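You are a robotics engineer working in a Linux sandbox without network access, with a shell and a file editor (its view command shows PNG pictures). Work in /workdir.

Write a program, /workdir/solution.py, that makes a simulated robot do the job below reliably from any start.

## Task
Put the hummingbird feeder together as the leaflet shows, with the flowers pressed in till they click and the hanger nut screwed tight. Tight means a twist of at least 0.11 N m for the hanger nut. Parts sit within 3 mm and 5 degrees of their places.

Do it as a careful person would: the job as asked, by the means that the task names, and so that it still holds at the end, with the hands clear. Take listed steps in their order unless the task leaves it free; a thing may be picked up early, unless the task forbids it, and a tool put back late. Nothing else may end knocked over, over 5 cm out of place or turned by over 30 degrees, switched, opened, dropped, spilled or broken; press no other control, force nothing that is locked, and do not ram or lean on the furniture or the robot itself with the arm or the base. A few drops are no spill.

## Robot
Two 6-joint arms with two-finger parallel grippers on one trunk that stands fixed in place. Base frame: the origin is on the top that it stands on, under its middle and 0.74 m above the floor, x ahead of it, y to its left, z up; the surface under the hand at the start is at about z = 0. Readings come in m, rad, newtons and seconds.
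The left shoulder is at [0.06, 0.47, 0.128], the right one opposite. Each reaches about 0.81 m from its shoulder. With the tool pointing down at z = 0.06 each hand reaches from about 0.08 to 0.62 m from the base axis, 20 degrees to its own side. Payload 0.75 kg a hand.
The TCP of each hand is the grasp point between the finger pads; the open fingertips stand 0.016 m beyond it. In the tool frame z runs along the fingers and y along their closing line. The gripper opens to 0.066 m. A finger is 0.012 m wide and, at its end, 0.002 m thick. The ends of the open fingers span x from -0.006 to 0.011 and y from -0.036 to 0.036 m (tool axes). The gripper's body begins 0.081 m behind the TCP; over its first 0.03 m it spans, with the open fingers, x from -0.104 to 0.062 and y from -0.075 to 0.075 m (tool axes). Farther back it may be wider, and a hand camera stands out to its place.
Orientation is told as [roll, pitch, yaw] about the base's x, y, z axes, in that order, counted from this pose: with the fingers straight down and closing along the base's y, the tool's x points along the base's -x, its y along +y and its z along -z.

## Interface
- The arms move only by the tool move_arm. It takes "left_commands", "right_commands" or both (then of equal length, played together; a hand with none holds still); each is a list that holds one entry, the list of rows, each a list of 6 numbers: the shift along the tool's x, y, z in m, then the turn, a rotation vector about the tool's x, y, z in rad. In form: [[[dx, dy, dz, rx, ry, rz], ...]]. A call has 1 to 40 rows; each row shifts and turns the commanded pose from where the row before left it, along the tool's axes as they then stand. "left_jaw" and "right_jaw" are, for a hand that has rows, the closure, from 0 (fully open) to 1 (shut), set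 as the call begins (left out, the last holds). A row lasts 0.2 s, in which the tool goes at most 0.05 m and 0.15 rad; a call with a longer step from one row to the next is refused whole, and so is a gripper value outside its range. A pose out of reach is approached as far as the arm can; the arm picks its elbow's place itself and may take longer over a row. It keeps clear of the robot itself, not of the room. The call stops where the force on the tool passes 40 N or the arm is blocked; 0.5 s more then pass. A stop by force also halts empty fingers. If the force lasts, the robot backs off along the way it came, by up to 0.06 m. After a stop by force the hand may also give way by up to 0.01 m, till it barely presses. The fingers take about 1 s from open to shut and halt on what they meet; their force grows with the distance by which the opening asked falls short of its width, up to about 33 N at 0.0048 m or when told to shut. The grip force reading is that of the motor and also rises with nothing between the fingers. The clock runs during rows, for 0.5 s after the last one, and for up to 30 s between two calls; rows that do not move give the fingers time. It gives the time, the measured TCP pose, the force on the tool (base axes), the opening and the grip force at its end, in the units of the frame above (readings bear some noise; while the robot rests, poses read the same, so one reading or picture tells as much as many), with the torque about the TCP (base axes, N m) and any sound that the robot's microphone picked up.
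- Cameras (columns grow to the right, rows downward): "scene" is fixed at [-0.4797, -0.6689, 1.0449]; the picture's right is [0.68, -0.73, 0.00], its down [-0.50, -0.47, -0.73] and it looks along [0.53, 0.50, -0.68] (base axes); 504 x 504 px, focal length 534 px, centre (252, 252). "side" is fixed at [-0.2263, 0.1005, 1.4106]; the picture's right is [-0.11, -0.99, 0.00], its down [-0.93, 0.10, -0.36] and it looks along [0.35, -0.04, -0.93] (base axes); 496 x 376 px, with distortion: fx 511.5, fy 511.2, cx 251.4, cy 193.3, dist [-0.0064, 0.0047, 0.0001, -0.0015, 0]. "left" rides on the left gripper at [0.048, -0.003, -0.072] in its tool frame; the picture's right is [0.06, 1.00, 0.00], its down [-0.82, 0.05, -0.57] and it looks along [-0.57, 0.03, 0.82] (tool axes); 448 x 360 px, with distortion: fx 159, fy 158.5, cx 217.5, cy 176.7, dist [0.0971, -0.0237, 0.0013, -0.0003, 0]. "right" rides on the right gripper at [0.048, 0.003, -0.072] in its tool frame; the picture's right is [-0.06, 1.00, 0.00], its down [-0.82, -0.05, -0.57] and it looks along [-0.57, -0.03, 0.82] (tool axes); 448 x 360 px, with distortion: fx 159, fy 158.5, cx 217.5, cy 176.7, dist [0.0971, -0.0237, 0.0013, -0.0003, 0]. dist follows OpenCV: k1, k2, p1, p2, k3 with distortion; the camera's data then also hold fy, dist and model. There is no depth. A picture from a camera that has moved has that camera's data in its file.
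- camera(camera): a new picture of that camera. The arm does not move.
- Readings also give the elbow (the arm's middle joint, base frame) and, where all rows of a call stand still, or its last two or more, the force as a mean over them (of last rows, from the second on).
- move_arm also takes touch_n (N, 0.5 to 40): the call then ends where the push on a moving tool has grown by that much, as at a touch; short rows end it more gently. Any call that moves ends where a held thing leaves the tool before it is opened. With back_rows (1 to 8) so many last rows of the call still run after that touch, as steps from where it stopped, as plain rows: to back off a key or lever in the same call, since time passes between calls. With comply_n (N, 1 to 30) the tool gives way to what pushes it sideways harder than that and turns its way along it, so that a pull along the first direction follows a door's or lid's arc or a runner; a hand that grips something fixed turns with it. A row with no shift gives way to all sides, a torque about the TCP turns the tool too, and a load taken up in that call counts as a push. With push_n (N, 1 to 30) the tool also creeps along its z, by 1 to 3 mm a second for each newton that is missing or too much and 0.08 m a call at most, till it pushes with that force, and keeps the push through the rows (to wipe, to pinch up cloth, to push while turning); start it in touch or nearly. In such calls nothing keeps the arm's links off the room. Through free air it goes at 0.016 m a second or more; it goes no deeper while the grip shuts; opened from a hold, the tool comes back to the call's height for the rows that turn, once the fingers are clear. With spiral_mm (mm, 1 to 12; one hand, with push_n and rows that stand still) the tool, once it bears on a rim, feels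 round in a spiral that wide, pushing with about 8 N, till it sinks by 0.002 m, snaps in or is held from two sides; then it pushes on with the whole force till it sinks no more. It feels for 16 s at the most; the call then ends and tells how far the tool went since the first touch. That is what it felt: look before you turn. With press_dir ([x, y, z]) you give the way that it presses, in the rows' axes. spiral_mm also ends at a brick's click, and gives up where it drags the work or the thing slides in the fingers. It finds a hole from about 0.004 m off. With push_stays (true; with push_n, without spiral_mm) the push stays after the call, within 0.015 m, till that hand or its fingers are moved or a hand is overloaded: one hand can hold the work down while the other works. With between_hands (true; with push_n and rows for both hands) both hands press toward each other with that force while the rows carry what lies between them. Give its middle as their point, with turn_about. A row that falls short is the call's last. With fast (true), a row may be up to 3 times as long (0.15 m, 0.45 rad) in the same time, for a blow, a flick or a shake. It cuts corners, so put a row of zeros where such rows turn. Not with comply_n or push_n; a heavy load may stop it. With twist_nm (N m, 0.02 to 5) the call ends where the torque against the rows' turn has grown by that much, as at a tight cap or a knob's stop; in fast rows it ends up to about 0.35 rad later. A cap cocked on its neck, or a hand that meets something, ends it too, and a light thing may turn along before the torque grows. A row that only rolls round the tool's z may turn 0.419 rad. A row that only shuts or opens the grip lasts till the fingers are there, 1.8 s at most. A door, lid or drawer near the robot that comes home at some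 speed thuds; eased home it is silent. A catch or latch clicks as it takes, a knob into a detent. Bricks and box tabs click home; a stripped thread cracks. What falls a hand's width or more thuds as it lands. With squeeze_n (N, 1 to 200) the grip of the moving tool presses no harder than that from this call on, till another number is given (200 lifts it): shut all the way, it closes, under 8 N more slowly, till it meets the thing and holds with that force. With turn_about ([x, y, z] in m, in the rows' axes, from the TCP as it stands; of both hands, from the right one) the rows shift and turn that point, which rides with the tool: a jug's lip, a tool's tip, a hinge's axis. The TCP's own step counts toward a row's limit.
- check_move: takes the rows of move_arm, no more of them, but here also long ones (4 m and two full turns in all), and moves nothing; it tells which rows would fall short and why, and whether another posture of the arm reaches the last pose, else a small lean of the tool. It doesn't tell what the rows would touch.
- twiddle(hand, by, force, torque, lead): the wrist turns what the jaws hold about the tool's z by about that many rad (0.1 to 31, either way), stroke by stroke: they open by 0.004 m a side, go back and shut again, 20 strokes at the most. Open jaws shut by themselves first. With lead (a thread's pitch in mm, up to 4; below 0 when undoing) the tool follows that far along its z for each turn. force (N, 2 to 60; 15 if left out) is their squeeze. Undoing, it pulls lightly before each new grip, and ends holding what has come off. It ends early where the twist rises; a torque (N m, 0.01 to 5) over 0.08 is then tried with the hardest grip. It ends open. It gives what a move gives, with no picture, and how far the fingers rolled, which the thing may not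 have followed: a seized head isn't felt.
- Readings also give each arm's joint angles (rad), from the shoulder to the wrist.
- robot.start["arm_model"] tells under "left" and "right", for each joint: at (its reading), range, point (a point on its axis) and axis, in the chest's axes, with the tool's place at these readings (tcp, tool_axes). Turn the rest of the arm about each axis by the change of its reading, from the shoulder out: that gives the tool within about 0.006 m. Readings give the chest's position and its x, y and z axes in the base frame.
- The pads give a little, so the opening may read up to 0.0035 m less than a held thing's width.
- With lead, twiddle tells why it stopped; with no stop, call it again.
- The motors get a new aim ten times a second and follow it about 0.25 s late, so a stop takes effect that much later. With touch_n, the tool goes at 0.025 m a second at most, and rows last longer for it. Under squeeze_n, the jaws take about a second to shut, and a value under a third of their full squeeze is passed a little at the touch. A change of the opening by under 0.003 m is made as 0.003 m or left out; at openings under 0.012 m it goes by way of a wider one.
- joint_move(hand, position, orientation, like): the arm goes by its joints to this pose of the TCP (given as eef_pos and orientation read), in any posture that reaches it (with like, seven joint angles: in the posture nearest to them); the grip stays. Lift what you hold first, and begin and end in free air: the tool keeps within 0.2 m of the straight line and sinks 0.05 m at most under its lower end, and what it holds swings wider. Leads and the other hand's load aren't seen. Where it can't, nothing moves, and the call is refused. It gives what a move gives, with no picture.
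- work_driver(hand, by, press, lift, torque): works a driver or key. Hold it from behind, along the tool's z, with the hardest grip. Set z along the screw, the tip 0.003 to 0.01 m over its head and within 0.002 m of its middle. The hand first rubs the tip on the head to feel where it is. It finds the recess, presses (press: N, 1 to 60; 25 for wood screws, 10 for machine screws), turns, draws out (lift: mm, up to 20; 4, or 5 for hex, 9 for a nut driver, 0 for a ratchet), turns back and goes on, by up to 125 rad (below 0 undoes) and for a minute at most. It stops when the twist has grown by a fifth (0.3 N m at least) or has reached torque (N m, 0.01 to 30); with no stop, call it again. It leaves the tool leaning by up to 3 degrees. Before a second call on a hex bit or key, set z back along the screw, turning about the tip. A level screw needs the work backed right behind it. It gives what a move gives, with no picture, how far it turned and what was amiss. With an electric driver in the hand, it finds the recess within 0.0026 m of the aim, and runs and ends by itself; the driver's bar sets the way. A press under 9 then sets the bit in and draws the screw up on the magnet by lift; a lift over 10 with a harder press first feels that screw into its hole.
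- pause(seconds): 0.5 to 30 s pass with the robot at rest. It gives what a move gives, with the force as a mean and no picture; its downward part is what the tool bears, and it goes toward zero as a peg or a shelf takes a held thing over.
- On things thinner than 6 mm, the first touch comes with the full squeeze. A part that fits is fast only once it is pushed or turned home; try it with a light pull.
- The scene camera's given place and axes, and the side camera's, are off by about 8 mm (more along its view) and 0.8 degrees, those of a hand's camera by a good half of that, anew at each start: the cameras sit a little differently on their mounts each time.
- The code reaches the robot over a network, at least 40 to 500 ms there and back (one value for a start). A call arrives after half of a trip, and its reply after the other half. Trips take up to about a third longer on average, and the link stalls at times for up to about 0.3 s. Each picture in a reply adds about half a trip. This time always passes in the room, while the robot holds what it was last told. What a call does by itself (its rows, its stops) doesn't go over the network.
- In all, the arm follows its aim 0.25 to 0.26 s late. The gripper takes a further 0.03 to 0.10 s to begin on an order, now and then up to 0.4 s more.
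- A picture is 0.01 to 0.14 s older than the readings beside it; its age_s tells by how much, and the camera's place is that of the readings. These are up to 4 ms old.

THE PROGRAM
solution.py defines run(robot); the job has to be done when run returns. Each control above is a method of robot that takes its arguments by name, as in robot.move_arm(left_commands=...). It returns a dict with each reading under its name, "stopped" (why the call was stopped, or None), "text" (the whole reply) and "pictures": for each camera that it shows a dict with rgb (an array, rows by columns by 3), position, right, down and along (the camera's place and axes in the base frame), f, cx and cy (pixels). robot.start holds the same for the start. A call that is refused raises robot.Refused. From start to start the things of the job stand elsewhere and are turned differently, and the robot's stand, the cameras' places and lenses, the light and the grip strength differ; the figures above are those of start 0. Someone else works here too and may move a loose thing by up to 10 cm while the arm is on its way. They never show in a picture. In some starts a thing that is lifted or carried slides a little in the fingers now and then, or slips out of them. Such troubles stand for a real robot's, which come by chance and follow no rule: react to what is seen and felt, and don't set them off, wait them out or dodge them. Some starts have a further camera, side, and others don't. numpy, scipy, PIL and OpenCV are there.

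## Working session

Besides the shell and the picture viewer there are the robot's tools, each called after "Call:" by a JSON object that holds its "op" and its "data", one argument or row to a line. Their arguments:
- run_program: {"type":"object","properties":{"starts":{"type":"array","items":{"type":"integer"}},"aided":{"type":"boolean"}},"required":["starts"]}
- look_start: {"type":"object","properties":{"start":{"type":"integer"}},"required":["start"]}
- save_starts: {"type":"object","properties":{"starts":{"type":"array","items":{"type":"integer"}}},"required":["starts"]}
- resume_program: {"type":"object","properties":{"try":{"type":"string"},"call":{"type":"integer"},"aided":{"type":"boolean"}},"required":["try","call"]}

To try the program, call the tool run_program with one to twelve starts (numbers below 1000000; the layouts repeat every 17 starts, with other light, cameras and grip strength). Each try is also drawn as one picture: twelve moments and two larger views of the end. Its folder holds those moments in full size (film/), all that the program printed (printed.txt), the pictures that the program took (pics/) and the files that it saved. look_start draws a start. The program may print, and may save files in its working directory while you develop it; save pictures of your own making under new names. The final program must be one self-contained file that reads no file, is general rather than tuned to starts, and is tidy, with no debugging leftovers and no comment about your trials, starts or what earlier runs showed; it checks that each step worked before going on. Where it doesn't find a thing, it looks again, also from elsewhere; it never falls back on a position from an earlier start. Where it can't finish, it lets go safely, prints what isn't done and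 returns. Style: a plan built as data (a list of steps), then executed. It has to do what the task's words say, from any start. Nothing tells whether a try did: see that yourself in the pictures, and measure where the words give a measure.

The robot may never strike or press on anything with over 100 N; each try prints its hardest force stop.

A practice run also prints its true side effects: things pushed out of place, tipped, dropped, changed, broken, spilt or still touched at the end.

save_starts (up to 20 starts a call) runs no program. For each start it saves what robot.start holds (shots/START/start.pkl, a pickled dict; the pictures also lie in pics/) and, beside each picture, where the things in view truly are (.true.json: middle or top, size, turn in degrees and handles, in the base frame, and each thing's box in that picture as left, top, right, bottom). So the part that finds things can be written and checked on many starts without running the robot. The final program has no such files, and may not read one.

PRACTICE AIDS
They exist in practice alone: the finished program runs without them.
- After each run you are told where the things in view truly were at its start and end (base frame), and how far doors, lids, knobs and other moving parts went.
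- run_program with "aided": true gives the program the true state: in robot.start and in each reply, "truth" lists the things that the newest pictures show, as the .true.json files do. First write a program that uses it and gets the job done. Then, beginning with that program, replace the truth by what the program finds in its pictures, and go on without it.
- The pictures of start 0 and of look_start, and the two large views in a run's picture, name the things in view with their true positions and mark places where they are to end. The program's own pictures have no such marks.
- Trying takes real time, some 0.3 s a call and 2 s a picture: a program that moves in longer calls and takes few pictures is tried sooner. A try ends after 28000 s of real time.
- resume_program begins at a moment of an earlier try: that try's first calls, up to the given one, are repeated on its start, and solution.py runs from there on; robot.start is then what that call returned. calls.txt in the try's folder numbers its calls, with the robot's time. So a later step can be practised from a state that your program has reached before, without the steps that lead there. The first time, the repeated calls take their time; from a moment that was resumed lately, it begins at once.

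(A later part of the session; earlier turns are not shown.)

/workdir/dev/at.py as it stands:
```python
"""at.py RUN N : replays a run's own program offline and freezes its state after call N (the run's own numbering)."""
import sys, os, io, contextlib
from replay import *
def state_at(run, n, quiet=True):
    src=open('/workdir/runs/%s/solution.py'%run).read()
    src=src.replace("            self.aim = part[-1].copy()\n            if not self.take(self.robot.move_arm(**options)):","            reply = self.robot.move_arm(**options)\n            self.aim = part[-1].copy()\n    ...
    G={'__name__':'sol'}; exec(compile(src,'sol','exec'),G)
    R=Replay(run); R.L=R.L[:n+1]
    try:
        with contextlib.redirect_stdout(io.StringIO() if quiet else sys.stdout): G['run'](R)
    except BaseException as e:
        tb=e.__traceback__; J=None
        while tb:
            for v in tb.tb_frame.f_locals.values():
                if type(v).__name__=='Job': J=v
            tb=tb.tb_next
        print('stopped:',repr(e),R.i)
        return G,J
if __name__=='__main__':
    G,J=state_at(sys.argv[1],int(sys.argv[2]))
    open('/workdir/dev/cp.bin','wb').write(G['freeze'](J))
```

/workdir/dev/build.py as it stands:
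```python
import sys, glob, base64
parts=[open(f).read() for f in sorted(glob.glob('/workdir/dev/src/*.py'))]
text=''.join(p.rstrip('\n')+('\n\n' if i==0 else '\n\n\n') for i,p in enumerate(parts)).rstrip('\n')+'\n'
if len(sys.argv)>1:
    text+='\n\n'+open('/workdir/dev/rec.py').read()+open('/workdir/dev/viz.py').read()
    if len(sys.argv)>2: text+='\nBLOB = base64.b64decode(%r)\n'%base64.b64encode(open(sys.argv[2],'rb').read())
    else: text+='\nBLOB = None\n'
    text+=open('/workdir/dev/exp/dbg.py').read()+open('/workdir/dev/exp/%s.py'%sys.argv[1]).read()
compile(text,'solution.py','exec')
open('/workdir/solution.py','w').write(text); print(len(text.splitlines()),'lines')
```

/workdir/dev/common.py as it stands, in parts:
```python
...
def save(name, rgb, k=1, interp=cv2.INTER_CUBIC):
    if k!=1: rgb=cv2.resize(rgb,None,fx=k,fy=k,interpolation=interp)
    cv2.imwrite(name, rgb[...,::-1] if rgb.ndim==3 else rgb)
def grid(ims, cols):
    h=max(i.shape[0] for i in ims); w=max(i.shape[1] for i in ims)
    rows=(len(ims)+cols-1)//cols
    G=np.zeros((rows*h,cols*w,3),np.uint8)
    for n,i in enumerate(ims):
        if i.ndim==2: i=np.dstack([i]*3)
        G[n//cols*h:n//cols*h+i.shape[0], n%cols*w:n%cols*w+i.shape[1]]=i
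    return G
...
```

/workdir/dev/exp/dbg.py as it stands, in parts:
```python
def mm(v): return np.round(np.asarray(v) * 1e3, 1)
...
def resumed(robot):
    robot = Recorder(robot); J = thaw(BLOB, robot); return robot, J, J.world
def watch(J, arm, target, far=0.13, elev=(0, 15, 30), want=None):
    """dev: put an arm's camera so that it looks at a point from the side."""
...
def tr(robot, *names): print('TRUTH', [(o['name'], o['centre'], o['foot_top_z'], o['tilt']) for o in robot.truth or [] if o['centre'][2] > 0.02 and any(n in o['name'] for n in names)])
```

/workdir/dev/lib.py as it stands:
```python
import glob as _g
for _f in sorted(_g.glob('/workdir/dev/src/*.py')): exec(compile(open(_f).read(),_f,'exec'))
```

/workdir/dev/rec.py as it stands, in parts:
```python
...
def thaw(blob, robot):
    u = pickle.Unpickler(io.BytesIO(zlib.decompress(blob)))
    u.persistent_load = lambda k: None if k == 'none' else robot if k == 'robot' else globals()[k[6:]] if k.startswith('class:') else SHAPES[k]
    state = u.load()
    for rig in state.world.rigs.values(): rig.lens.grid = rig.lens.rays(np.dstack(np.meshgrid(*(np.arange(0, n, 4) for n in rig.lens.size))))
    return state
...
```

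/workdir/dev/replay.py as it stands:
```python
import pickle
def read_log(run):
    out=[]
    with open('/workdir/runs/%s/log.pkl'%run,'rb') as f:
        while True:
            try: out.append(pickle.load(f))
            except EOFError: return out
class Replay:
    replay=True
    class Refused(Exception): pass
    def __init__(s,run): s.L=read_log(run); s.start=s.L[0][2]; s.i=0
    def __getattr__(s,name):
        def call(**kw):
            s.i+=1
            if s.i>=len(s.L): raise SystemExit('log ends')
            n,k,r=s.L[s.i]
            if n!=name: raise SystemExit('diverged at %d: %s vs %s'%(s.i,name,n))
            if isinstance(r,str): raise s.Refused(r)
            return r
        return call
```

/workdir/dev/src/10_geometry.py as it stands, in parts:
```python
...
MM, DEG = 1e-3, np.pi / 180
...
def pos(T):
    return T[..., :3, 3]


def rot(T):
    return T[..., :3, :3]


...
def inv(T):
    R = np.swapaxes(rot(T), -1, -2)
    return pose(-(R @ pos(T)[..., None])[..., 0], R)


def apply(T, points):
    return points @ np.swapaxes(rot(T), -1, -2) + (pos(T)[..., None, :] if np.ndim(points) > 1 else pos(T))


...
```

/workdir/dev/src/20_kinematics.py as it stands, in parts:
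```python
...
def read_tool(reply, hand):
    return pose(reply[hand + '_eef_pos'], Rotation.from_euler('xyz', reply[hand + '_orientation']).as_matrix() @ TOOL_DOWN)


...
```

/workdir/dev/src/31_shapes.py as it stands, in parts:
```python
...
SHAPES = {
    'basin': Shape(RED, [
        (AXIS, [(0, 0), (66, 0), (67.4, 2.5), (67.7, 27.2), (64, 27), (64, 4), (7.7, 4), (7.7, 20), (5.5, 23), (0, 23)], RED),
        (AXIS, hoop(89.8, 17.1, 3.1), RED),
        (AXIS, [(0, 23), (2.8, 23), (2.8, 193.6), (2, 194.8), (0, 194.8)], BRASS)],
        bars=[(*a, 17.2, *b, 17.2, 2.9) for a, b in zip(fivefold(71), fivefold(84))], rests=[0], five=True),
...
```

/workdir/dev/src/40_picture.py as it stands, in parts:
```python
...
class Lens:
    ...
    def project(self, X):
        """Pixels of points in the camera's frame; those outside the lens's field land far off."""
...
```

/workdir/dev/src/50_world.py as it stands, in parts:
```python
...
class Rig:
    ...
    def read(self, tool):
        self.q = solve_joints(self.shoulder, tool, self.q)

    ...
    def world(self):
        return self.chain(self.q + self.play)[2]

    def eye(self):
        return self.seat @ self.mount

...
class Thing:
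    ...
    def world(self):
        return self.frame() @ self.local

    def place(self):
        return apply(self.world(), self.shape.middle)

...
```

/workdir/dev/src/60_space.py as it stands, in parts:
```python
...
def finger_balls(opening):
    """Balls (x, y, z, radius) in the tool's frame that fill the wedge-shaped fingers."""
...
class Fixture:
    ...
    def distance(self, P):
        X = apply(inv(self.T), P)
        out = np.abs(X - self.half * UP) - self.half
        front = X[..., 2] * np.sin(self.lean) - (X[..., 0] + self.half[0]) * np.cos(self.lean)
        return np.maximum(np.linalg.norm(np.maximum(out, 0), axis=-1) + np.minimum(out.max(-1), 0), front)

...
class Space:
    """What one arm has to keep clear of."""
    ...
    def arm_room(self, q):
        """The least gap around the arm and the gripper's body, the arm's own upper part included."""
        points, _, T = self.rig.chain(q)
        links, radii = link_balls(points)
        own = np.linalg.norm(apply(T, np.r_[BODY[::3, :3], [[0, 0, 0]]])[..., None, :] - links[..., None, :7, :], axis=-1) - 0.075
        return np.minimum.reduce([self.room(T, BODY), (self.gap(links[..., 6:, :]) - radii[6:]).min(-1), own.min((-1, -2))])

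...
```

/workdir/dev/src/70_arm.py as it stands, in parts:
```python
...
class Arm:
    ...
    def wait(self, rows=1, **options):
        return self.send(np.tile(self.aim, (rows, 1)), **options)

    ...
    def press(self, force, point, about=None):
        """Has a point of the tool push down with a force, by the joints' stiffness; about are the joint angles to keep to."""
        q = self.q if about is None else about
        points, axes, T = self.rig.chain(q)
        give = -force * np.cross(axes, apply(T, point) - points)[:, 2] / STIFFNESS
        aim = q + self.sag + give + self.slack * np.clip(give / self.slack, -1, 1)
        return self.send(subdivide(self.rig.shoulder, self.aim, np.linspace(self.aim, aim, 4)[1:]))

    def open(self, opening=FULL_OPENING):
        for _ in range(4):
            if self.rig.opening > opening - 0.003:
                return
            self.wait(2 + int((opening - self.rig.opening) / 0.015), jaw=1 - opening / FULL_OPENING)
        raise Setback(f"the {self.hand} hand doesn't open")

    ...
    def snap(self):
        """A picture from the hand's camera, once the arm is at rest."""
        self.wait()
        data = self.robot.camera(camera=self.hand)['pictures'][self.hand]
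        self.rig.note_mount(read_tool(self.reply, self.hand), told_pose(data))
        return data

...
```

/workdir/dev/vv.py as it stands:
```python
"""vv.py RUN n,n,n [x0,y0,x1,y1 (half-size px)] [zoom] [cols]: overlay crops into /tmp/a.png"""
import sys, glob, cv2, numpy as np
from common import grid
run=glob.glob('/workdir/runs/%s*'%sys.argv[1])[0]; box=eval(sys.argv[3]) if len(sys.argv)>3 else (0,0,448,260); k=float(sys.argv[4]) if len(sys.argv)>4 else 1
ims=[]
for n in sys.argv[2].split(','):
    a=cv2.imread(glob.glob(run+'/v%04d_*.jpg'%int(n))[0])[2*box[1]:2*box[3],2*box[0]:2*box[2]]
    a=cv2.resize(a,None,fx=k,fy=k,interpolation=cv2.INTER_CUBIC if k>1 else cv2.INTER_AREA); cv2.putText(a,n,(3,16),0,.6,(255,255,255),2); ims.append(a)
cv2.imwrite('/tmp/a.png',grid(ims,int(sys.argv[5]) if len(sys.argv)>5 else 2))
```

Call:
{"op": "resume_program", "data": {
  "try": "012_start0",
  "call": 156,
  "aided": true
}}

```text
start 0: the program crashed; ended at 488 s after 192 calls; force stops 0; side effects: feeder flower is still touched; picture: runs/015_start0/film.png
truly, at the start (base frame, m): feeder basin middle [0.361, 0.019, 0.097], turned -89.0 degrees; feeder cover middle [0.384, 0.259, 0.014], turned -126.0 degrees; nectar tube middle [0.229, 0.282, 0.043], turned -33.0 degrees; tube stopper middle [0.214, 0.419, 0.009], turned 100.0 degrees; rain shade middle [0.513, -0.276, 0.021], turned 132.0 degrees; ant moat middle [0.167, -0.239, 0.011], turned 109.0 degrees; feeding flower middle [0.18, -0.147, 0.013], turned 135.0 degrees; feeding flower middle [0.17, -0.326, 0.013], turned -78.0 degrees; feeding flower middle [0.365, -0.368, 0.013], turned -115.0 degrees; feeding flower middle [0.504, -0.061, 0.013], turned -59.0 degrees; feeding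 flower middle [0.322, -0.294, 0.013], turned -163.0 degrees; hanger nut middle [0.278, -0.418, 0.014], turned -64.0 degrees; flower rack middle [0.26, -0.185, 0.011], turned -90.0 degrees; leaflet middle [0.628, 0.24, 0.133], turned -93.0 degrees
truly, at the end (base frame, m): feeder basin middle [0.363, 0.018, 0.097], turned -89.0 degrees; feeder cover middle [0.364, 0.018, 0.033], turned -147.0 degrees; nectar tube middle [0.229, 0.282, 0.043], turned -33.0 degrees; tube stopper middle [0.214, 0.419, 0.009], turned 100.0 degrees; rain shade middle [0.513, -0.276, 0.021], turned 132.0 degrees; ant moat middle [0.167, -0.239, 0.011], turned 109.0 degrees; feeding flower middle [0.333, -0.019, 0.033], turned -57.0 degrees; feeding flower middle [0.17, -0.326, 0.013], turned -78.0 degrees; feeding flower middle [0.367, 0.063, 0.044], turned -15.0 degrees; feeding flower middle [0.319, 0.035, 0.033], turned -152.0 degrees; feeding flower middle [0.389, -0.023, 0.033], turned 123.0 degrees; hanger nut middle [0.278, -0.418, 0.014], turned -64.0 degrees; flower rack middle [0.26, -0.185, 0.011], turned -90.0 degrees; leaflet middle [0.628, 0.24, 0.133], turned -93.0 degrees
0.99 fl0.67 fl0.97 MISS [] flower@right p[-5.4  0.8 30.8] tilt 0.6 az -9 spin -5.1 sup 0.99/0.80
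#48 look right w24.7 ba0.95 co0.84 fl0.95 fl0.92 fl0.95 MISS [] flower@right p[-5.3  0.8 30.7] tilt 0.8 az 42 spin -4.4 sup 0.95/0.85
#54 ENTER flower rim 30.9: 2 pecks [-0.3  0.2 -8.5] [ -1.1   0.6 -10.2]
   #55 t=331.8 move_arm None ['heard: snap']
#55   press 7 True [389.5 -20.   19.1] F [3.8, 6.4, 12.9]
#56   press 0 True [389.6 -19.6  18.9] F [6.5, 5.1, 3.4]
#60 look right w37.4 ba0.81 co0.84 sh1.00 fl1.00 fl0.93 MISS [] 
PLANTED flower@cover p[ 14.9 -46.4   1.6] tilt 1.7 az 154 spin -36.0 sup 1.00/1.00 3
#63 look right w47.5 nu0.87 fl0.96 MISS [] 
APPROACH flower@table p[ 369.4 -365.2   -0. ] tilt 0.6 az -141 spin 29.4 sup 0.96/1.00 right pitch 42 final True q [ 0.76  0.41  1.77 -0.61  1.54 -0.65]
#70 look right w25.2 nu0.79 fl0.89 MISS [] flower@right p[-11.3   0.2  26.3] tilt 1.5 az -91 spin 31.4 sup 0.89/0.78
#74 look right w25.2 ba0.87 co0.89 fl0.95 fl0.90 fl1.00 fl1.00 MISS [] flower@right p[-11.7   0.1  26.3] tilt 1.0 az 14 spin 32.0 sup 0.90/0.61
#78 look right w25.2 ba0.91 co0.91 fl0.68 fl0.99 fl0.97 MISS [] flower@right p[-11.7   0.1  25.9] tilt 0.9 az 8 spin 32.3 sup 0.99/0.73
#192 ENTER flower rim 31.1: 24 pecks [ 0.4  1.2 -2.7] [ 2.   1.4 -2.1] [ 1.5  0.5 -2.1] [ 2.   1.5 -2.3] [-0.6  3.  -0.1] [ 1.9  1.7 -2.3] [ 1.9  2.1 -2.3] [ 0.  -0.7 -0.3] [ 1.2  0.4 -1.9] [-0.9  2.2 -2.4] [ 2.8 -2.4 -0.3] [ 0.8  0.9 -2.3] [-0. -1. -2.] [ 4.7  0.7 -0.1] [-0.7  1.  -2.3] [ 2.7 -1.4  0. ] [ 1.2  1.4 -2.4] [-3.2  2.  -0.4] [ 2.4  0.8 -2. ] [ 2.1  3.6 -0.3] [-0.9  0.9 -0.4] [ 2.8  1.9 -2.7] [ 0.3  3.4 -0.6] [ 2.6 -2.5 -0.4]
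Traceback (most recent call last):
  File "solution.py", line 1861, in run
    print('PLANTED', tell(J.plant()), sum(t.done for t in W.things))
                          ~~~~~~~^^
  File "solution.py", line 1738, in plant
    self.enter(arm, flower, frame, apply(cover.world(), UP * PLATE)[2])
    ~~~~~~~~~~^^^^^^^^^^^^^^^^^^^^^^^^^^^^^^^^^^^^^^^^^^^^^^^^^^^^^^^^^
  File "solution.py", line 1852, in enter
    try: _enter(J, arm, thing, frame, rim)
         ~~~~~~^^^^^^^^^^^^^^^^^^^^^^^^^^^
  File "solution.py", line 1686, in enter
    raise Setback(f"the {thing.kind} doesn't go in")
<run_path>.Setback: the flower doesn't go in
```

```bash
cd /workdir/dev; python3 - <<'E'
from common import *
from replay import *
L=read_log('015_start0')
for n,l in enumerate(L):
    if l[0]=='camera': print(n,[ (o['centre'],o['tilt'],o['yaw']) for o in l[2]['truth'] if 'flower'in o['name'] and o['centre'][2]>0.05])
for n in range(78,100): 
    r=L[n][2]
    if L[n][0]!='camera': print(n,r['right_eef_pos'],r['right_orientation'],r['right_force'],r['right_ft_torque'],r['right_grip_width'])
E
grep -n "ENTER" ../runs/015_start0/printed.txt | cut -c1-200; python3 vv.py 015 74,78 0,0,448,300 1
```

```text
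4 []
11 [([0.182, -0.146, 0.059], 3, 135.0)]
15 [([0.414, -0.009, 0.116], 2, -10.0)]
19 [([0.331, -0.02, 0.057], 2, -57.0)]
31 []
34 []
42 [([0.324, -0.294, 0.06], 3, -163.0)]
45 [([0.416, -0.009, 0.116], 1, 121.0)]
48 [([0.386, -0.021, 0.052], 1, 121.0)]
60 []
63 []
70 [([0.367, -0.368, 0.058], 1, -115.0)]
74 [([0.282, 0.006, 0.067], 1, 3.0)]
78 [([0.364, 0.064, 0.056], 2, -9.0)]
79 [0.3548, 0.0739, 0.0644] [0.129, 0.852, -2.725] [0.1, 1.8, 2.3] [-0.08, 0.02, -0.02] 0.0252
80 [0.3549, 0.0753, 0.0589] [0.138, 0.862, -2.718] [-2.5, -7.0, 7.5] [-0.19, 0.03, 0.02] 0.0252
81 [0.3539, 0.0752, 0.061] [0.129, 0.848, -2.738] [0.1, 0.6, -2.6] [-0.02, -0.03, -0.05] 0.0252
82 [0.355, 0.0749, 0.0612] [0.131, 0.846, -2.734] [0.3, 2.5, -1.8] [0.09, 0.08, 0.0] 0.0252
83 [0.3552, 0.0749, 0.0614] [0.132, 0.848, -2.733] [1.5, 4.1, -1.9] [0.07, 0.09, -0.05] 0.0252
84 [0.3551, 0.0741, 0.0603] [0.133, 0.852, -2.728] [2.8, 10.0, -1.6] [-0.1, 0.06, -0.05] 0.0252
85 [0.3564, 0.0755, 0.0594] [0.138, 0.864, -2.719] [-2.2, -1.8, 7.2] [-0.21, 0.02, -0.09] 0.0252
86 [0.3544, 0.0723, 0.0626] [0.129, 0.847, -2.732] [2.5, 8.2, -2.5] [0.05, 0.04, 0.05] 0.0252
87 [0.3555, 0.0719, 0.0632] [0.131, 0.852, -2.73] [-1.9, -6.9, 1.0] [0.0, 0.06, 0.05] 0.0252
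88 [0.3559, 0.0726, 0.0624] [0.128, 0.852, -2.735] [-2.6, -7.7, 0.3] [-0.05, -0.06, 0.08] 0.0252
89 [0.3556, 0.0737, 0.0622] [0.122, 0.852, -2.735] [0.1, -2.0, 0.3] [-0.09, -0.06, -0.03] 0.0252
90 [0.356, 0.0744, 0.0594] [0.124, 0.862, -2.732] [-1.0, 0.2, 5.4] [-0.18, 0.01, -0.06] 0.0252
91 [0.3557, 0.0742, 0.0592] [0.131, 0.85, -2.728] [-2.4, -6.7, 2.4] [0.03, 0.01, 0.02] 0.0252
92 [0.3557, 0.0746, 0.0605] [0.128, 0.843, -2.736] [-1.0, 0.1, -3.1] [0.11, 0.0, 0.02] 0.0252
93 [0.3563, 0.0747, 0.0628] [0.124, 0.846, -2.736] [2.0, 8.8, -0.4] [-0.03, 0.07, -0.1] 0.0252
94 [0.3571, 0.0741, 0.0629] [0.133, 0.852, -2.735] [-1.2, -2.3, 2.2] [0.01, 0.04, 0.02] 0.0252
95 [0.3565, 0.0754, 0.0592] [0.126, 0.862, -2.731] [-1.1, -0.7, 7.0] [-0.2, 0.02, -0.07] 0.0252
96 [0.3546, 0.0723, 0.0613] [0.134, 0.846, -2.735] [2.8, 7.0, -1.6] [-0.01, -0.03, -0.06] 0.0252
97 [0.3544, 0.0731, 0.0628] [0.133, 0.85, -2.733] [1.7, 5.2, -1.9] [-0.1, 0.01, -0.04] 0.0252
98 [0.3542, 0.0732, 0.063] [0.133, 0.85, -2.733] [1.9, 6.3, -0.2] [-0.06, 0.01, -0.04] 0.0252
99 [0.3537, 0.075, 0.0631] [0.117, 0.853, -2.74] [1.4, 5.9, -2.6] [-0.03, -0.05, -0.04] 0.0252
6:#25 ENTER flower rim 30.9: 2 pecks [-0.3  0.5 -8.5] [ 0.3  2.7 -9.6]
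17:#54 ENTER flower rim 30.9: 2 pecks [-0.3  0.2 -8.5] [ -1.1   0.6 -10.2]
28:#192 ENTER flower rim 31.1: 24 pecks [ 0.4  1.2 -2.7] [ 2.   1.4 -2.1] [ 1.5  0.5 -2.1] [ 2.   1.5 -2.3] [-0.6  3.  -0.1] [ 1.9  1.7 -2.3] [ 1.9  2.1 -2.3] [ 0.  -0.7 -0.3] [ 1.2  0.4 -1.9] [-0.9  
```

View /tmp/a.png

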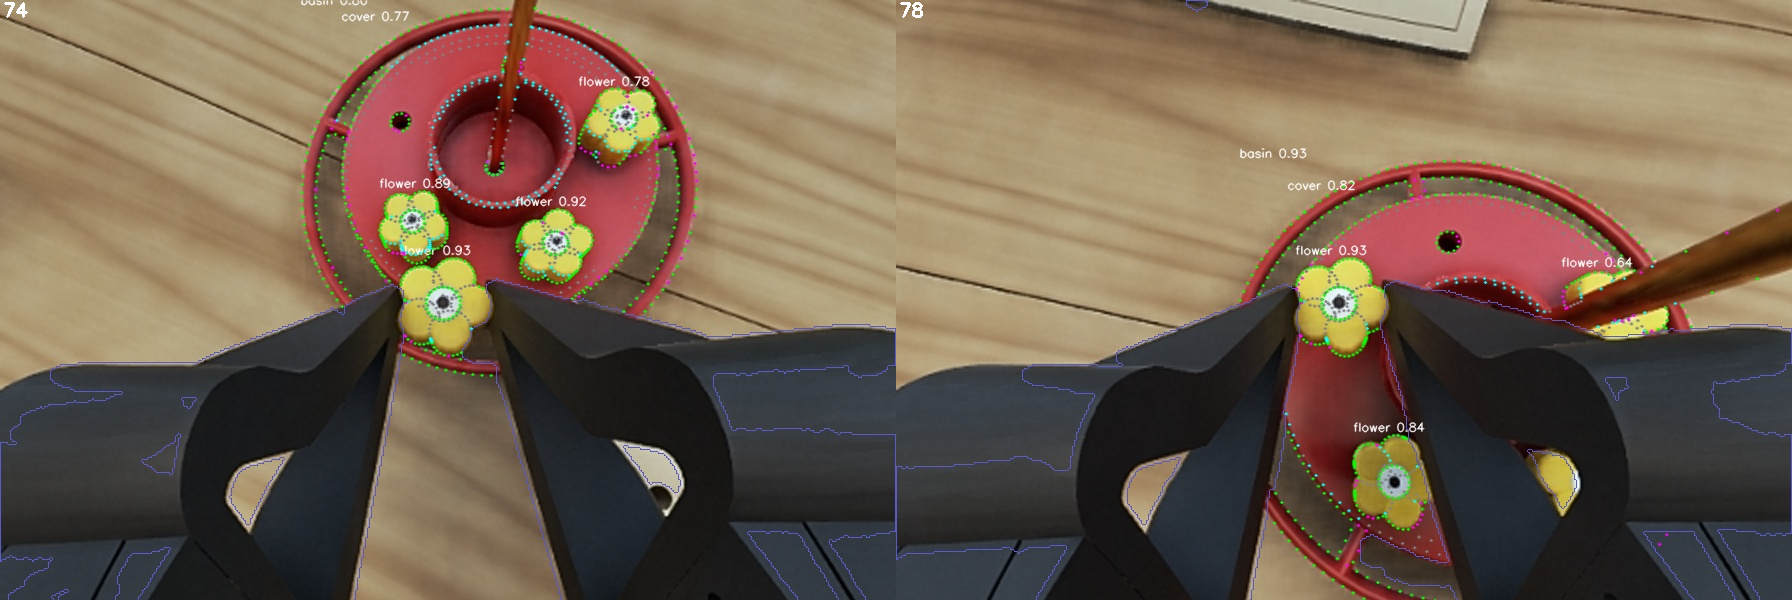

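```bash
cd /workdir/dev; python3 at.py 015_start0 85; cat > t16.py <<'E'
from common import *
from replay import *
exec(open('lib.py').read()); exec(open('rec.py').read()); exec(open('viz.py').read())
J=thaw(open('cp.bin','rb').read(),None); W=J.world; rig=W.rigs['right']; arm=J.arms['right']; f=arm.load; C=W['cover'].world()
B=finger_balls(rig.opening); X=apply(inv(C)@arm.tool,B[:,:3]); d=SHAPES['cover'].distance(X)-B[:,3]
for k in np.argsort(d)[:4]: print(B[k]*1e3,d[k]*1e3,np.hypot(*X[k,:2])*1e3,X[k,2]*1e3)
print('body',Space(W,rig).arm_room(rig.q), 'tool axes',rot(arm.tool))
L=read_log('015_start0'); G={0:[],1:[]}
for n in range(79,192):
    r=L[n][2]; rig.read(read_tool(r,'right')); p=pos(inv(C)@f.world())
    if r['right_force'][2]>4.5: G[int(p[2]<0.0115)].append(np.r_[p*1e3,r['right_force'],r['right_ft_torque']])
for g in G: print(len(G[g]),np.mean(G[g],0),np.std(G[g],0))
print(pos(f.world())-pos(arm.tool), pos(C)-pos(arm.tool))
E
python3 t16.py; ls ../runs/015_start0/film ../runs/015_start0/pics | tail -8
```

```text
stopped: SystemExit('log ends') 86
[-1.   15.47  5.    2.87] 5.330610987842083 32.84851138058096 33.16816959527319
[-1.   14.62 10.    2.02] 5.595773472934961 34.865511729923895 29.66451539265656
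[-1.   16.49 -1.    3.89] 7.3461023202538485 30.83227992024262 37.37255463841314
[-1.    13.855 14.5    1.255] 7.745000543892384 36.89877243205451 26.5112266103016
body 0.020000000804662705 tool axes [[ 0.667   0.273   0.6933]
 [ 0.1978 -0.962   0.1884]
 [ 0.7183  0.0115 -0.6956]]
9 [15.9727 46.4228 12.5369 -0.7778 -0.3889  9.0444 -0.1022  0.0089 -0.0433] [2.0446 2.288  0.177  1.0932 2.4401 1.0678 0.0452 0.03   0.0316]
15 [16.0919 46.3198 10.5629 -1.5467 -2.78    7.04   -0.1747  0.0047 -0.0453] [1.3014 0.898  0.2488 1.4361 4.2094 1.0892 0.0884 0.0499 0.0503]
[ 0.0097  0.0024 -0.0266] [ 0.0069 -0.0417 -0.0412]
259_right.json
259_right.png
267_right.json
267_right.png
271_right.json
271_right.png
276_right.json
276_right.png
```

View /workdir/runs/015_start0/film.png

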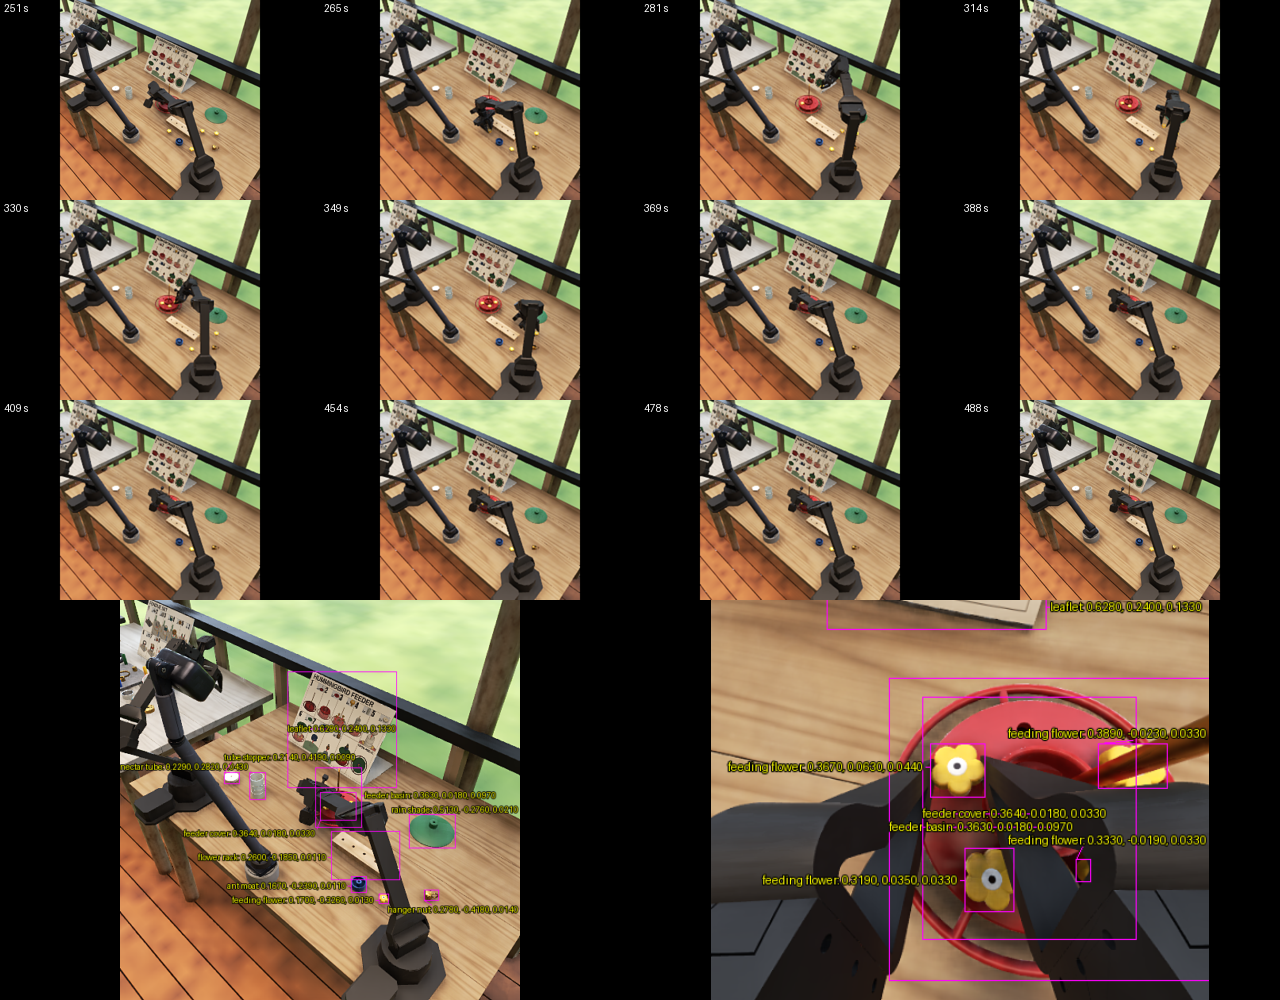

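```bash
cd /workdir/dev; cat > t17.py <<'E'
from common import *
from replay import *
exec(open('lib.py').read()); exec(open('rec.py').read()); exec(open('viz.py').read())
J=thaw(open('cp.bin','rb').read(),None); W=J.world; rig=W.rigs['right']
L=read_log('015_start0'); ims=[]
for n in (70,63):
    d=L[n][2]['pictures']['right']; im=cv2.resize((255*(d['rgb']/255)**.5).astype(np.uint8),None,fx=4,fy=4,interpolation=cv2.INTER_CUBIC)
    op=L[n-1][2]['right_grip_width']*1e3
    for side in(-1,1):
      for z in (16,10,5,0,-10,-20,-30,-40):
        back=16-z; t=2+.34*back; x0,x1=-2-.17*back,10+.24*back
        P=np.array([(x0,side*op/2,z),(x1,side*op/2,z),(x1,side*(op/2+t),z),(x0,side*(op/2+t),z)])*MM
        uv=rig.lens.project(apply(inv(rig.eye()),P)); cv2.polylines(im,[np.int32((uv+.5)*4)],True,(0,255,0),1,cv2.LINE_AA)
    ims.append(im[400:1200,300:1500])
save('/tmp/a.png',grid(ims,1))
E
python3 t17.py
```

```text
(no output)
```

View /tmp/a.png

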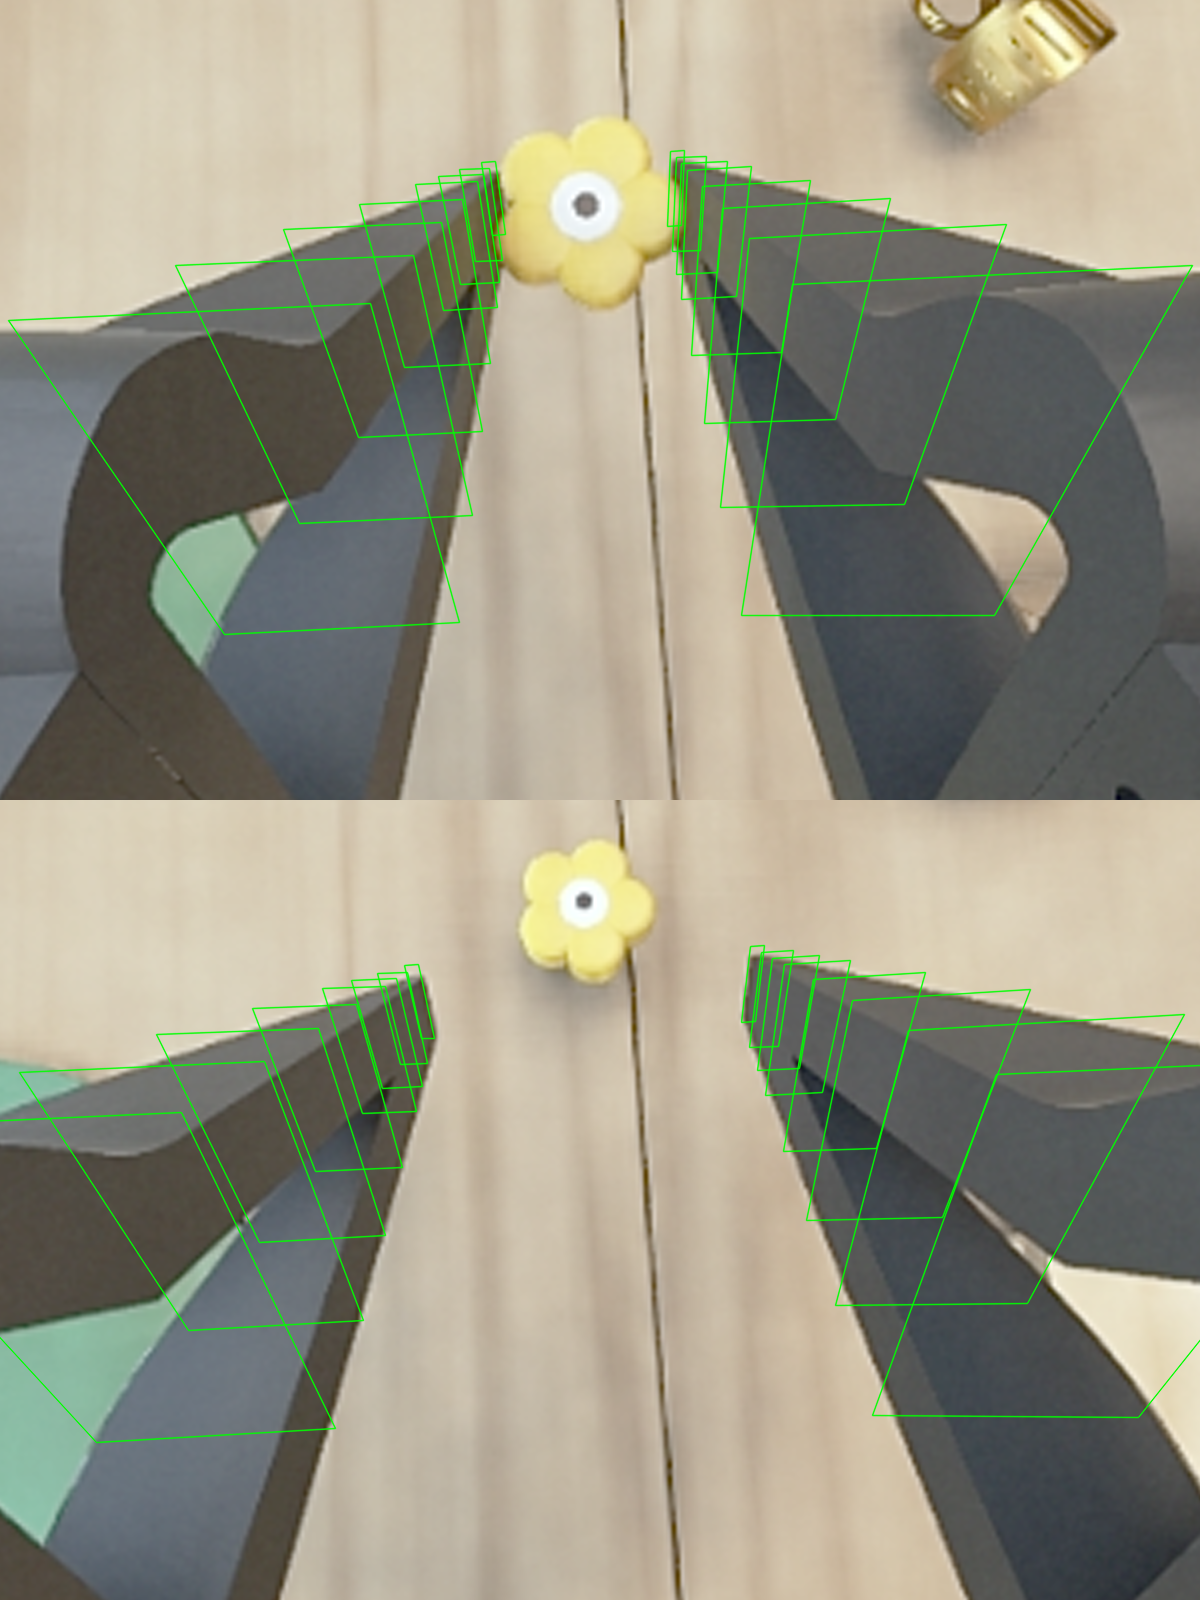

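```bash
cd /workdir/dev; cat > exp/e6.py <<'E'
def run(robot):
    robot, J, W = resumed(robot)
    arm = J.arms['right']; f = arm.load; left = J.arms['left']
    def at(): return mm(pos(inv(W['cover'].world()) @ f.world()))
    arm.wait(); print(at())
    watch(J, left, f.place(), 0.14, (10, 15, 20, 30), want=0.8); left.snap()
    for F in (3, 6, 10, 15, 20):
        arm.press(F, pos(f.local)); print(at())
    left.snap(); arm.snap(); tr(robot, 'flower')
E
python3 build.py e6 cp.bin; grep -E "^(240|241|242) " ../runs/015_start0/calls.txt
```

```text
1865 lines
240 376.0 s move_arm
241 377.6 s move_arm
242 378.4 s move_arm
```

Call:
{"op": "resume_program", "data": {
  "try": "015_start0",
  "call": 241,
  "aided": true
}}

```text
start 0: the program ran to its end; ended at 394 s after 13 calls; force stops 0; side effects: feeder flower is still touched; feeder basin is still touched; feeder cover is still touched; picture: runs/016_start0/film.png
truly, at the start (base frame, m): feeder basin middle [0.361, 0.019, 0.097], turned -89.0 degrees; feeder cover middle [0.384, 0.259, 0.014], turned -126.0 degrees; nectar tube middle [0.229, 0.282, 0.043], turned -33.0 degrees; tube stopper middle [0.214, 0.419, 0.009], turned 100.0 degrees; rain shade middle [0.513, -0.276, 0.021], turned 132.0 degrees; ant moat middle [0.167, -0.239, 0.011], turned 109.0 degrees; feeding flower middle [0.18, -0.147, 0.013], turned 135.0 degrees; feeding flower middle [0.17, -0.326, 0.013], turned -78.0 degrees; feeding flower middle [0.365, -0.368, 0.013], turned -115.0 degrees; feeding flower middle [0.504, -0.061, 0.013], turned -59.0 degrees; feeding flower middle [0.322, -0.294, 0.013], turned -163.0 degrees; hanger nut middle [0.278, -0.418, 0.014], turned -64.0 degrees; flower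 rack middle [0.26, -0.185, 0.011], turned -90.0 degrees; leaflet middle [0.628, 0.24, 0.133], turned -93.0 degrees
truly, at the end (base frame, m): feeder basin middle [0.36, 0.015, 0.097], turned -87.0 degrees; feeder cover middle [0.359, 0.016, 0.033], turned -145.0 degrees; nectar tube middle [0.229, 0.282, 0.043], turned -33.0 degrees; tube stopper middle [0.214, 0.419, 0.009], turned 100.0 degrees; rain shade middle [0.513, -0.276, 0.021], turned 132.0 degrees; ant moat middle [0.167, -0.239, 0.011], turned 109.0 degrees; feeding flower middle [0.33, -0.023, 0.033], turned -55.0 degrees; feeding flower middle [0.17, -0.326, 0.013], turned -78.0 degrees; feeding flower middle [0.361, 0.063, 0.042], turned -27.0 degrees; feeding flower middle [0.314, 0.031, 0.033], turned -150.0 degrees; feeding flower middle [0.387, -0.024, 0.033], turned 126.0 degrees; hanger nut middle [0.278, -0.418, 0.014], turned -64.0 degrees; leaflet middle [0.628, 0.24, 0.133], turned -93.0 degrees; flower rack middle [0.26, -0.185, 0.011], turned -90.0 degrees
[18.1 46.8 10.4]
watch (np.float64(48.0), 10)
#5   press 3 True [367.6  71.2  28.4] F [1.4, 2.7, 6.5]
[17.1 46.5 10.1]
#6   press 6 True [366.2  70.7  28.7] F [1.5, -1.1, 11.8]
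[15.6 46.3 10.3]
#7   press 10 True [364.6  70.2  29.2] F [5.8, 6.9, 15.7]
[14.  46.2 10.9]
#8   press 15 True [362.   69.9  29.7] F [8.0, 9.3, 20.5]
[11.3 46.6 11.4]
#9   press 20 True [358.6  69.3  30.3] F [8.1, 6.6, 25.8]
[ 7.9 46.9 12. ]
TRUTH [('feeding flower', [0.33, -0.023, 0.033], [0.02, 0.045], 0), ('feeding flower', [0.361, 0.063, 0.042], [0.027, 0.058], 13), ('feeding flower', [0.314, 0.031, 0.033], [0.02, 0.045], 0), ('feeding flower', [0.387, -0.024, 0.033], [0.02, 0.045], 0)]
```

```bash
cd /workdir/dev; python3 - <<'E'
from common import *
from replay import *
L=read_log('016_start0'); ims=[]
for n,l in enumerate(L):
    if l[0]=='camera' and 'left' in l[2]['pictures']:
        a=l[2]['pictures']['left']['rgb']; a=(255*(a/255)**.6).astype(np.uint8)
        ims.append(cv2.resize(a[20:200,130:310],None,fx=5,fy=5,interpolation=cv2.INTER_CUBIC))
save('/tmp/a.png',grid(ims,2))
E
```

```text
(no output)
```

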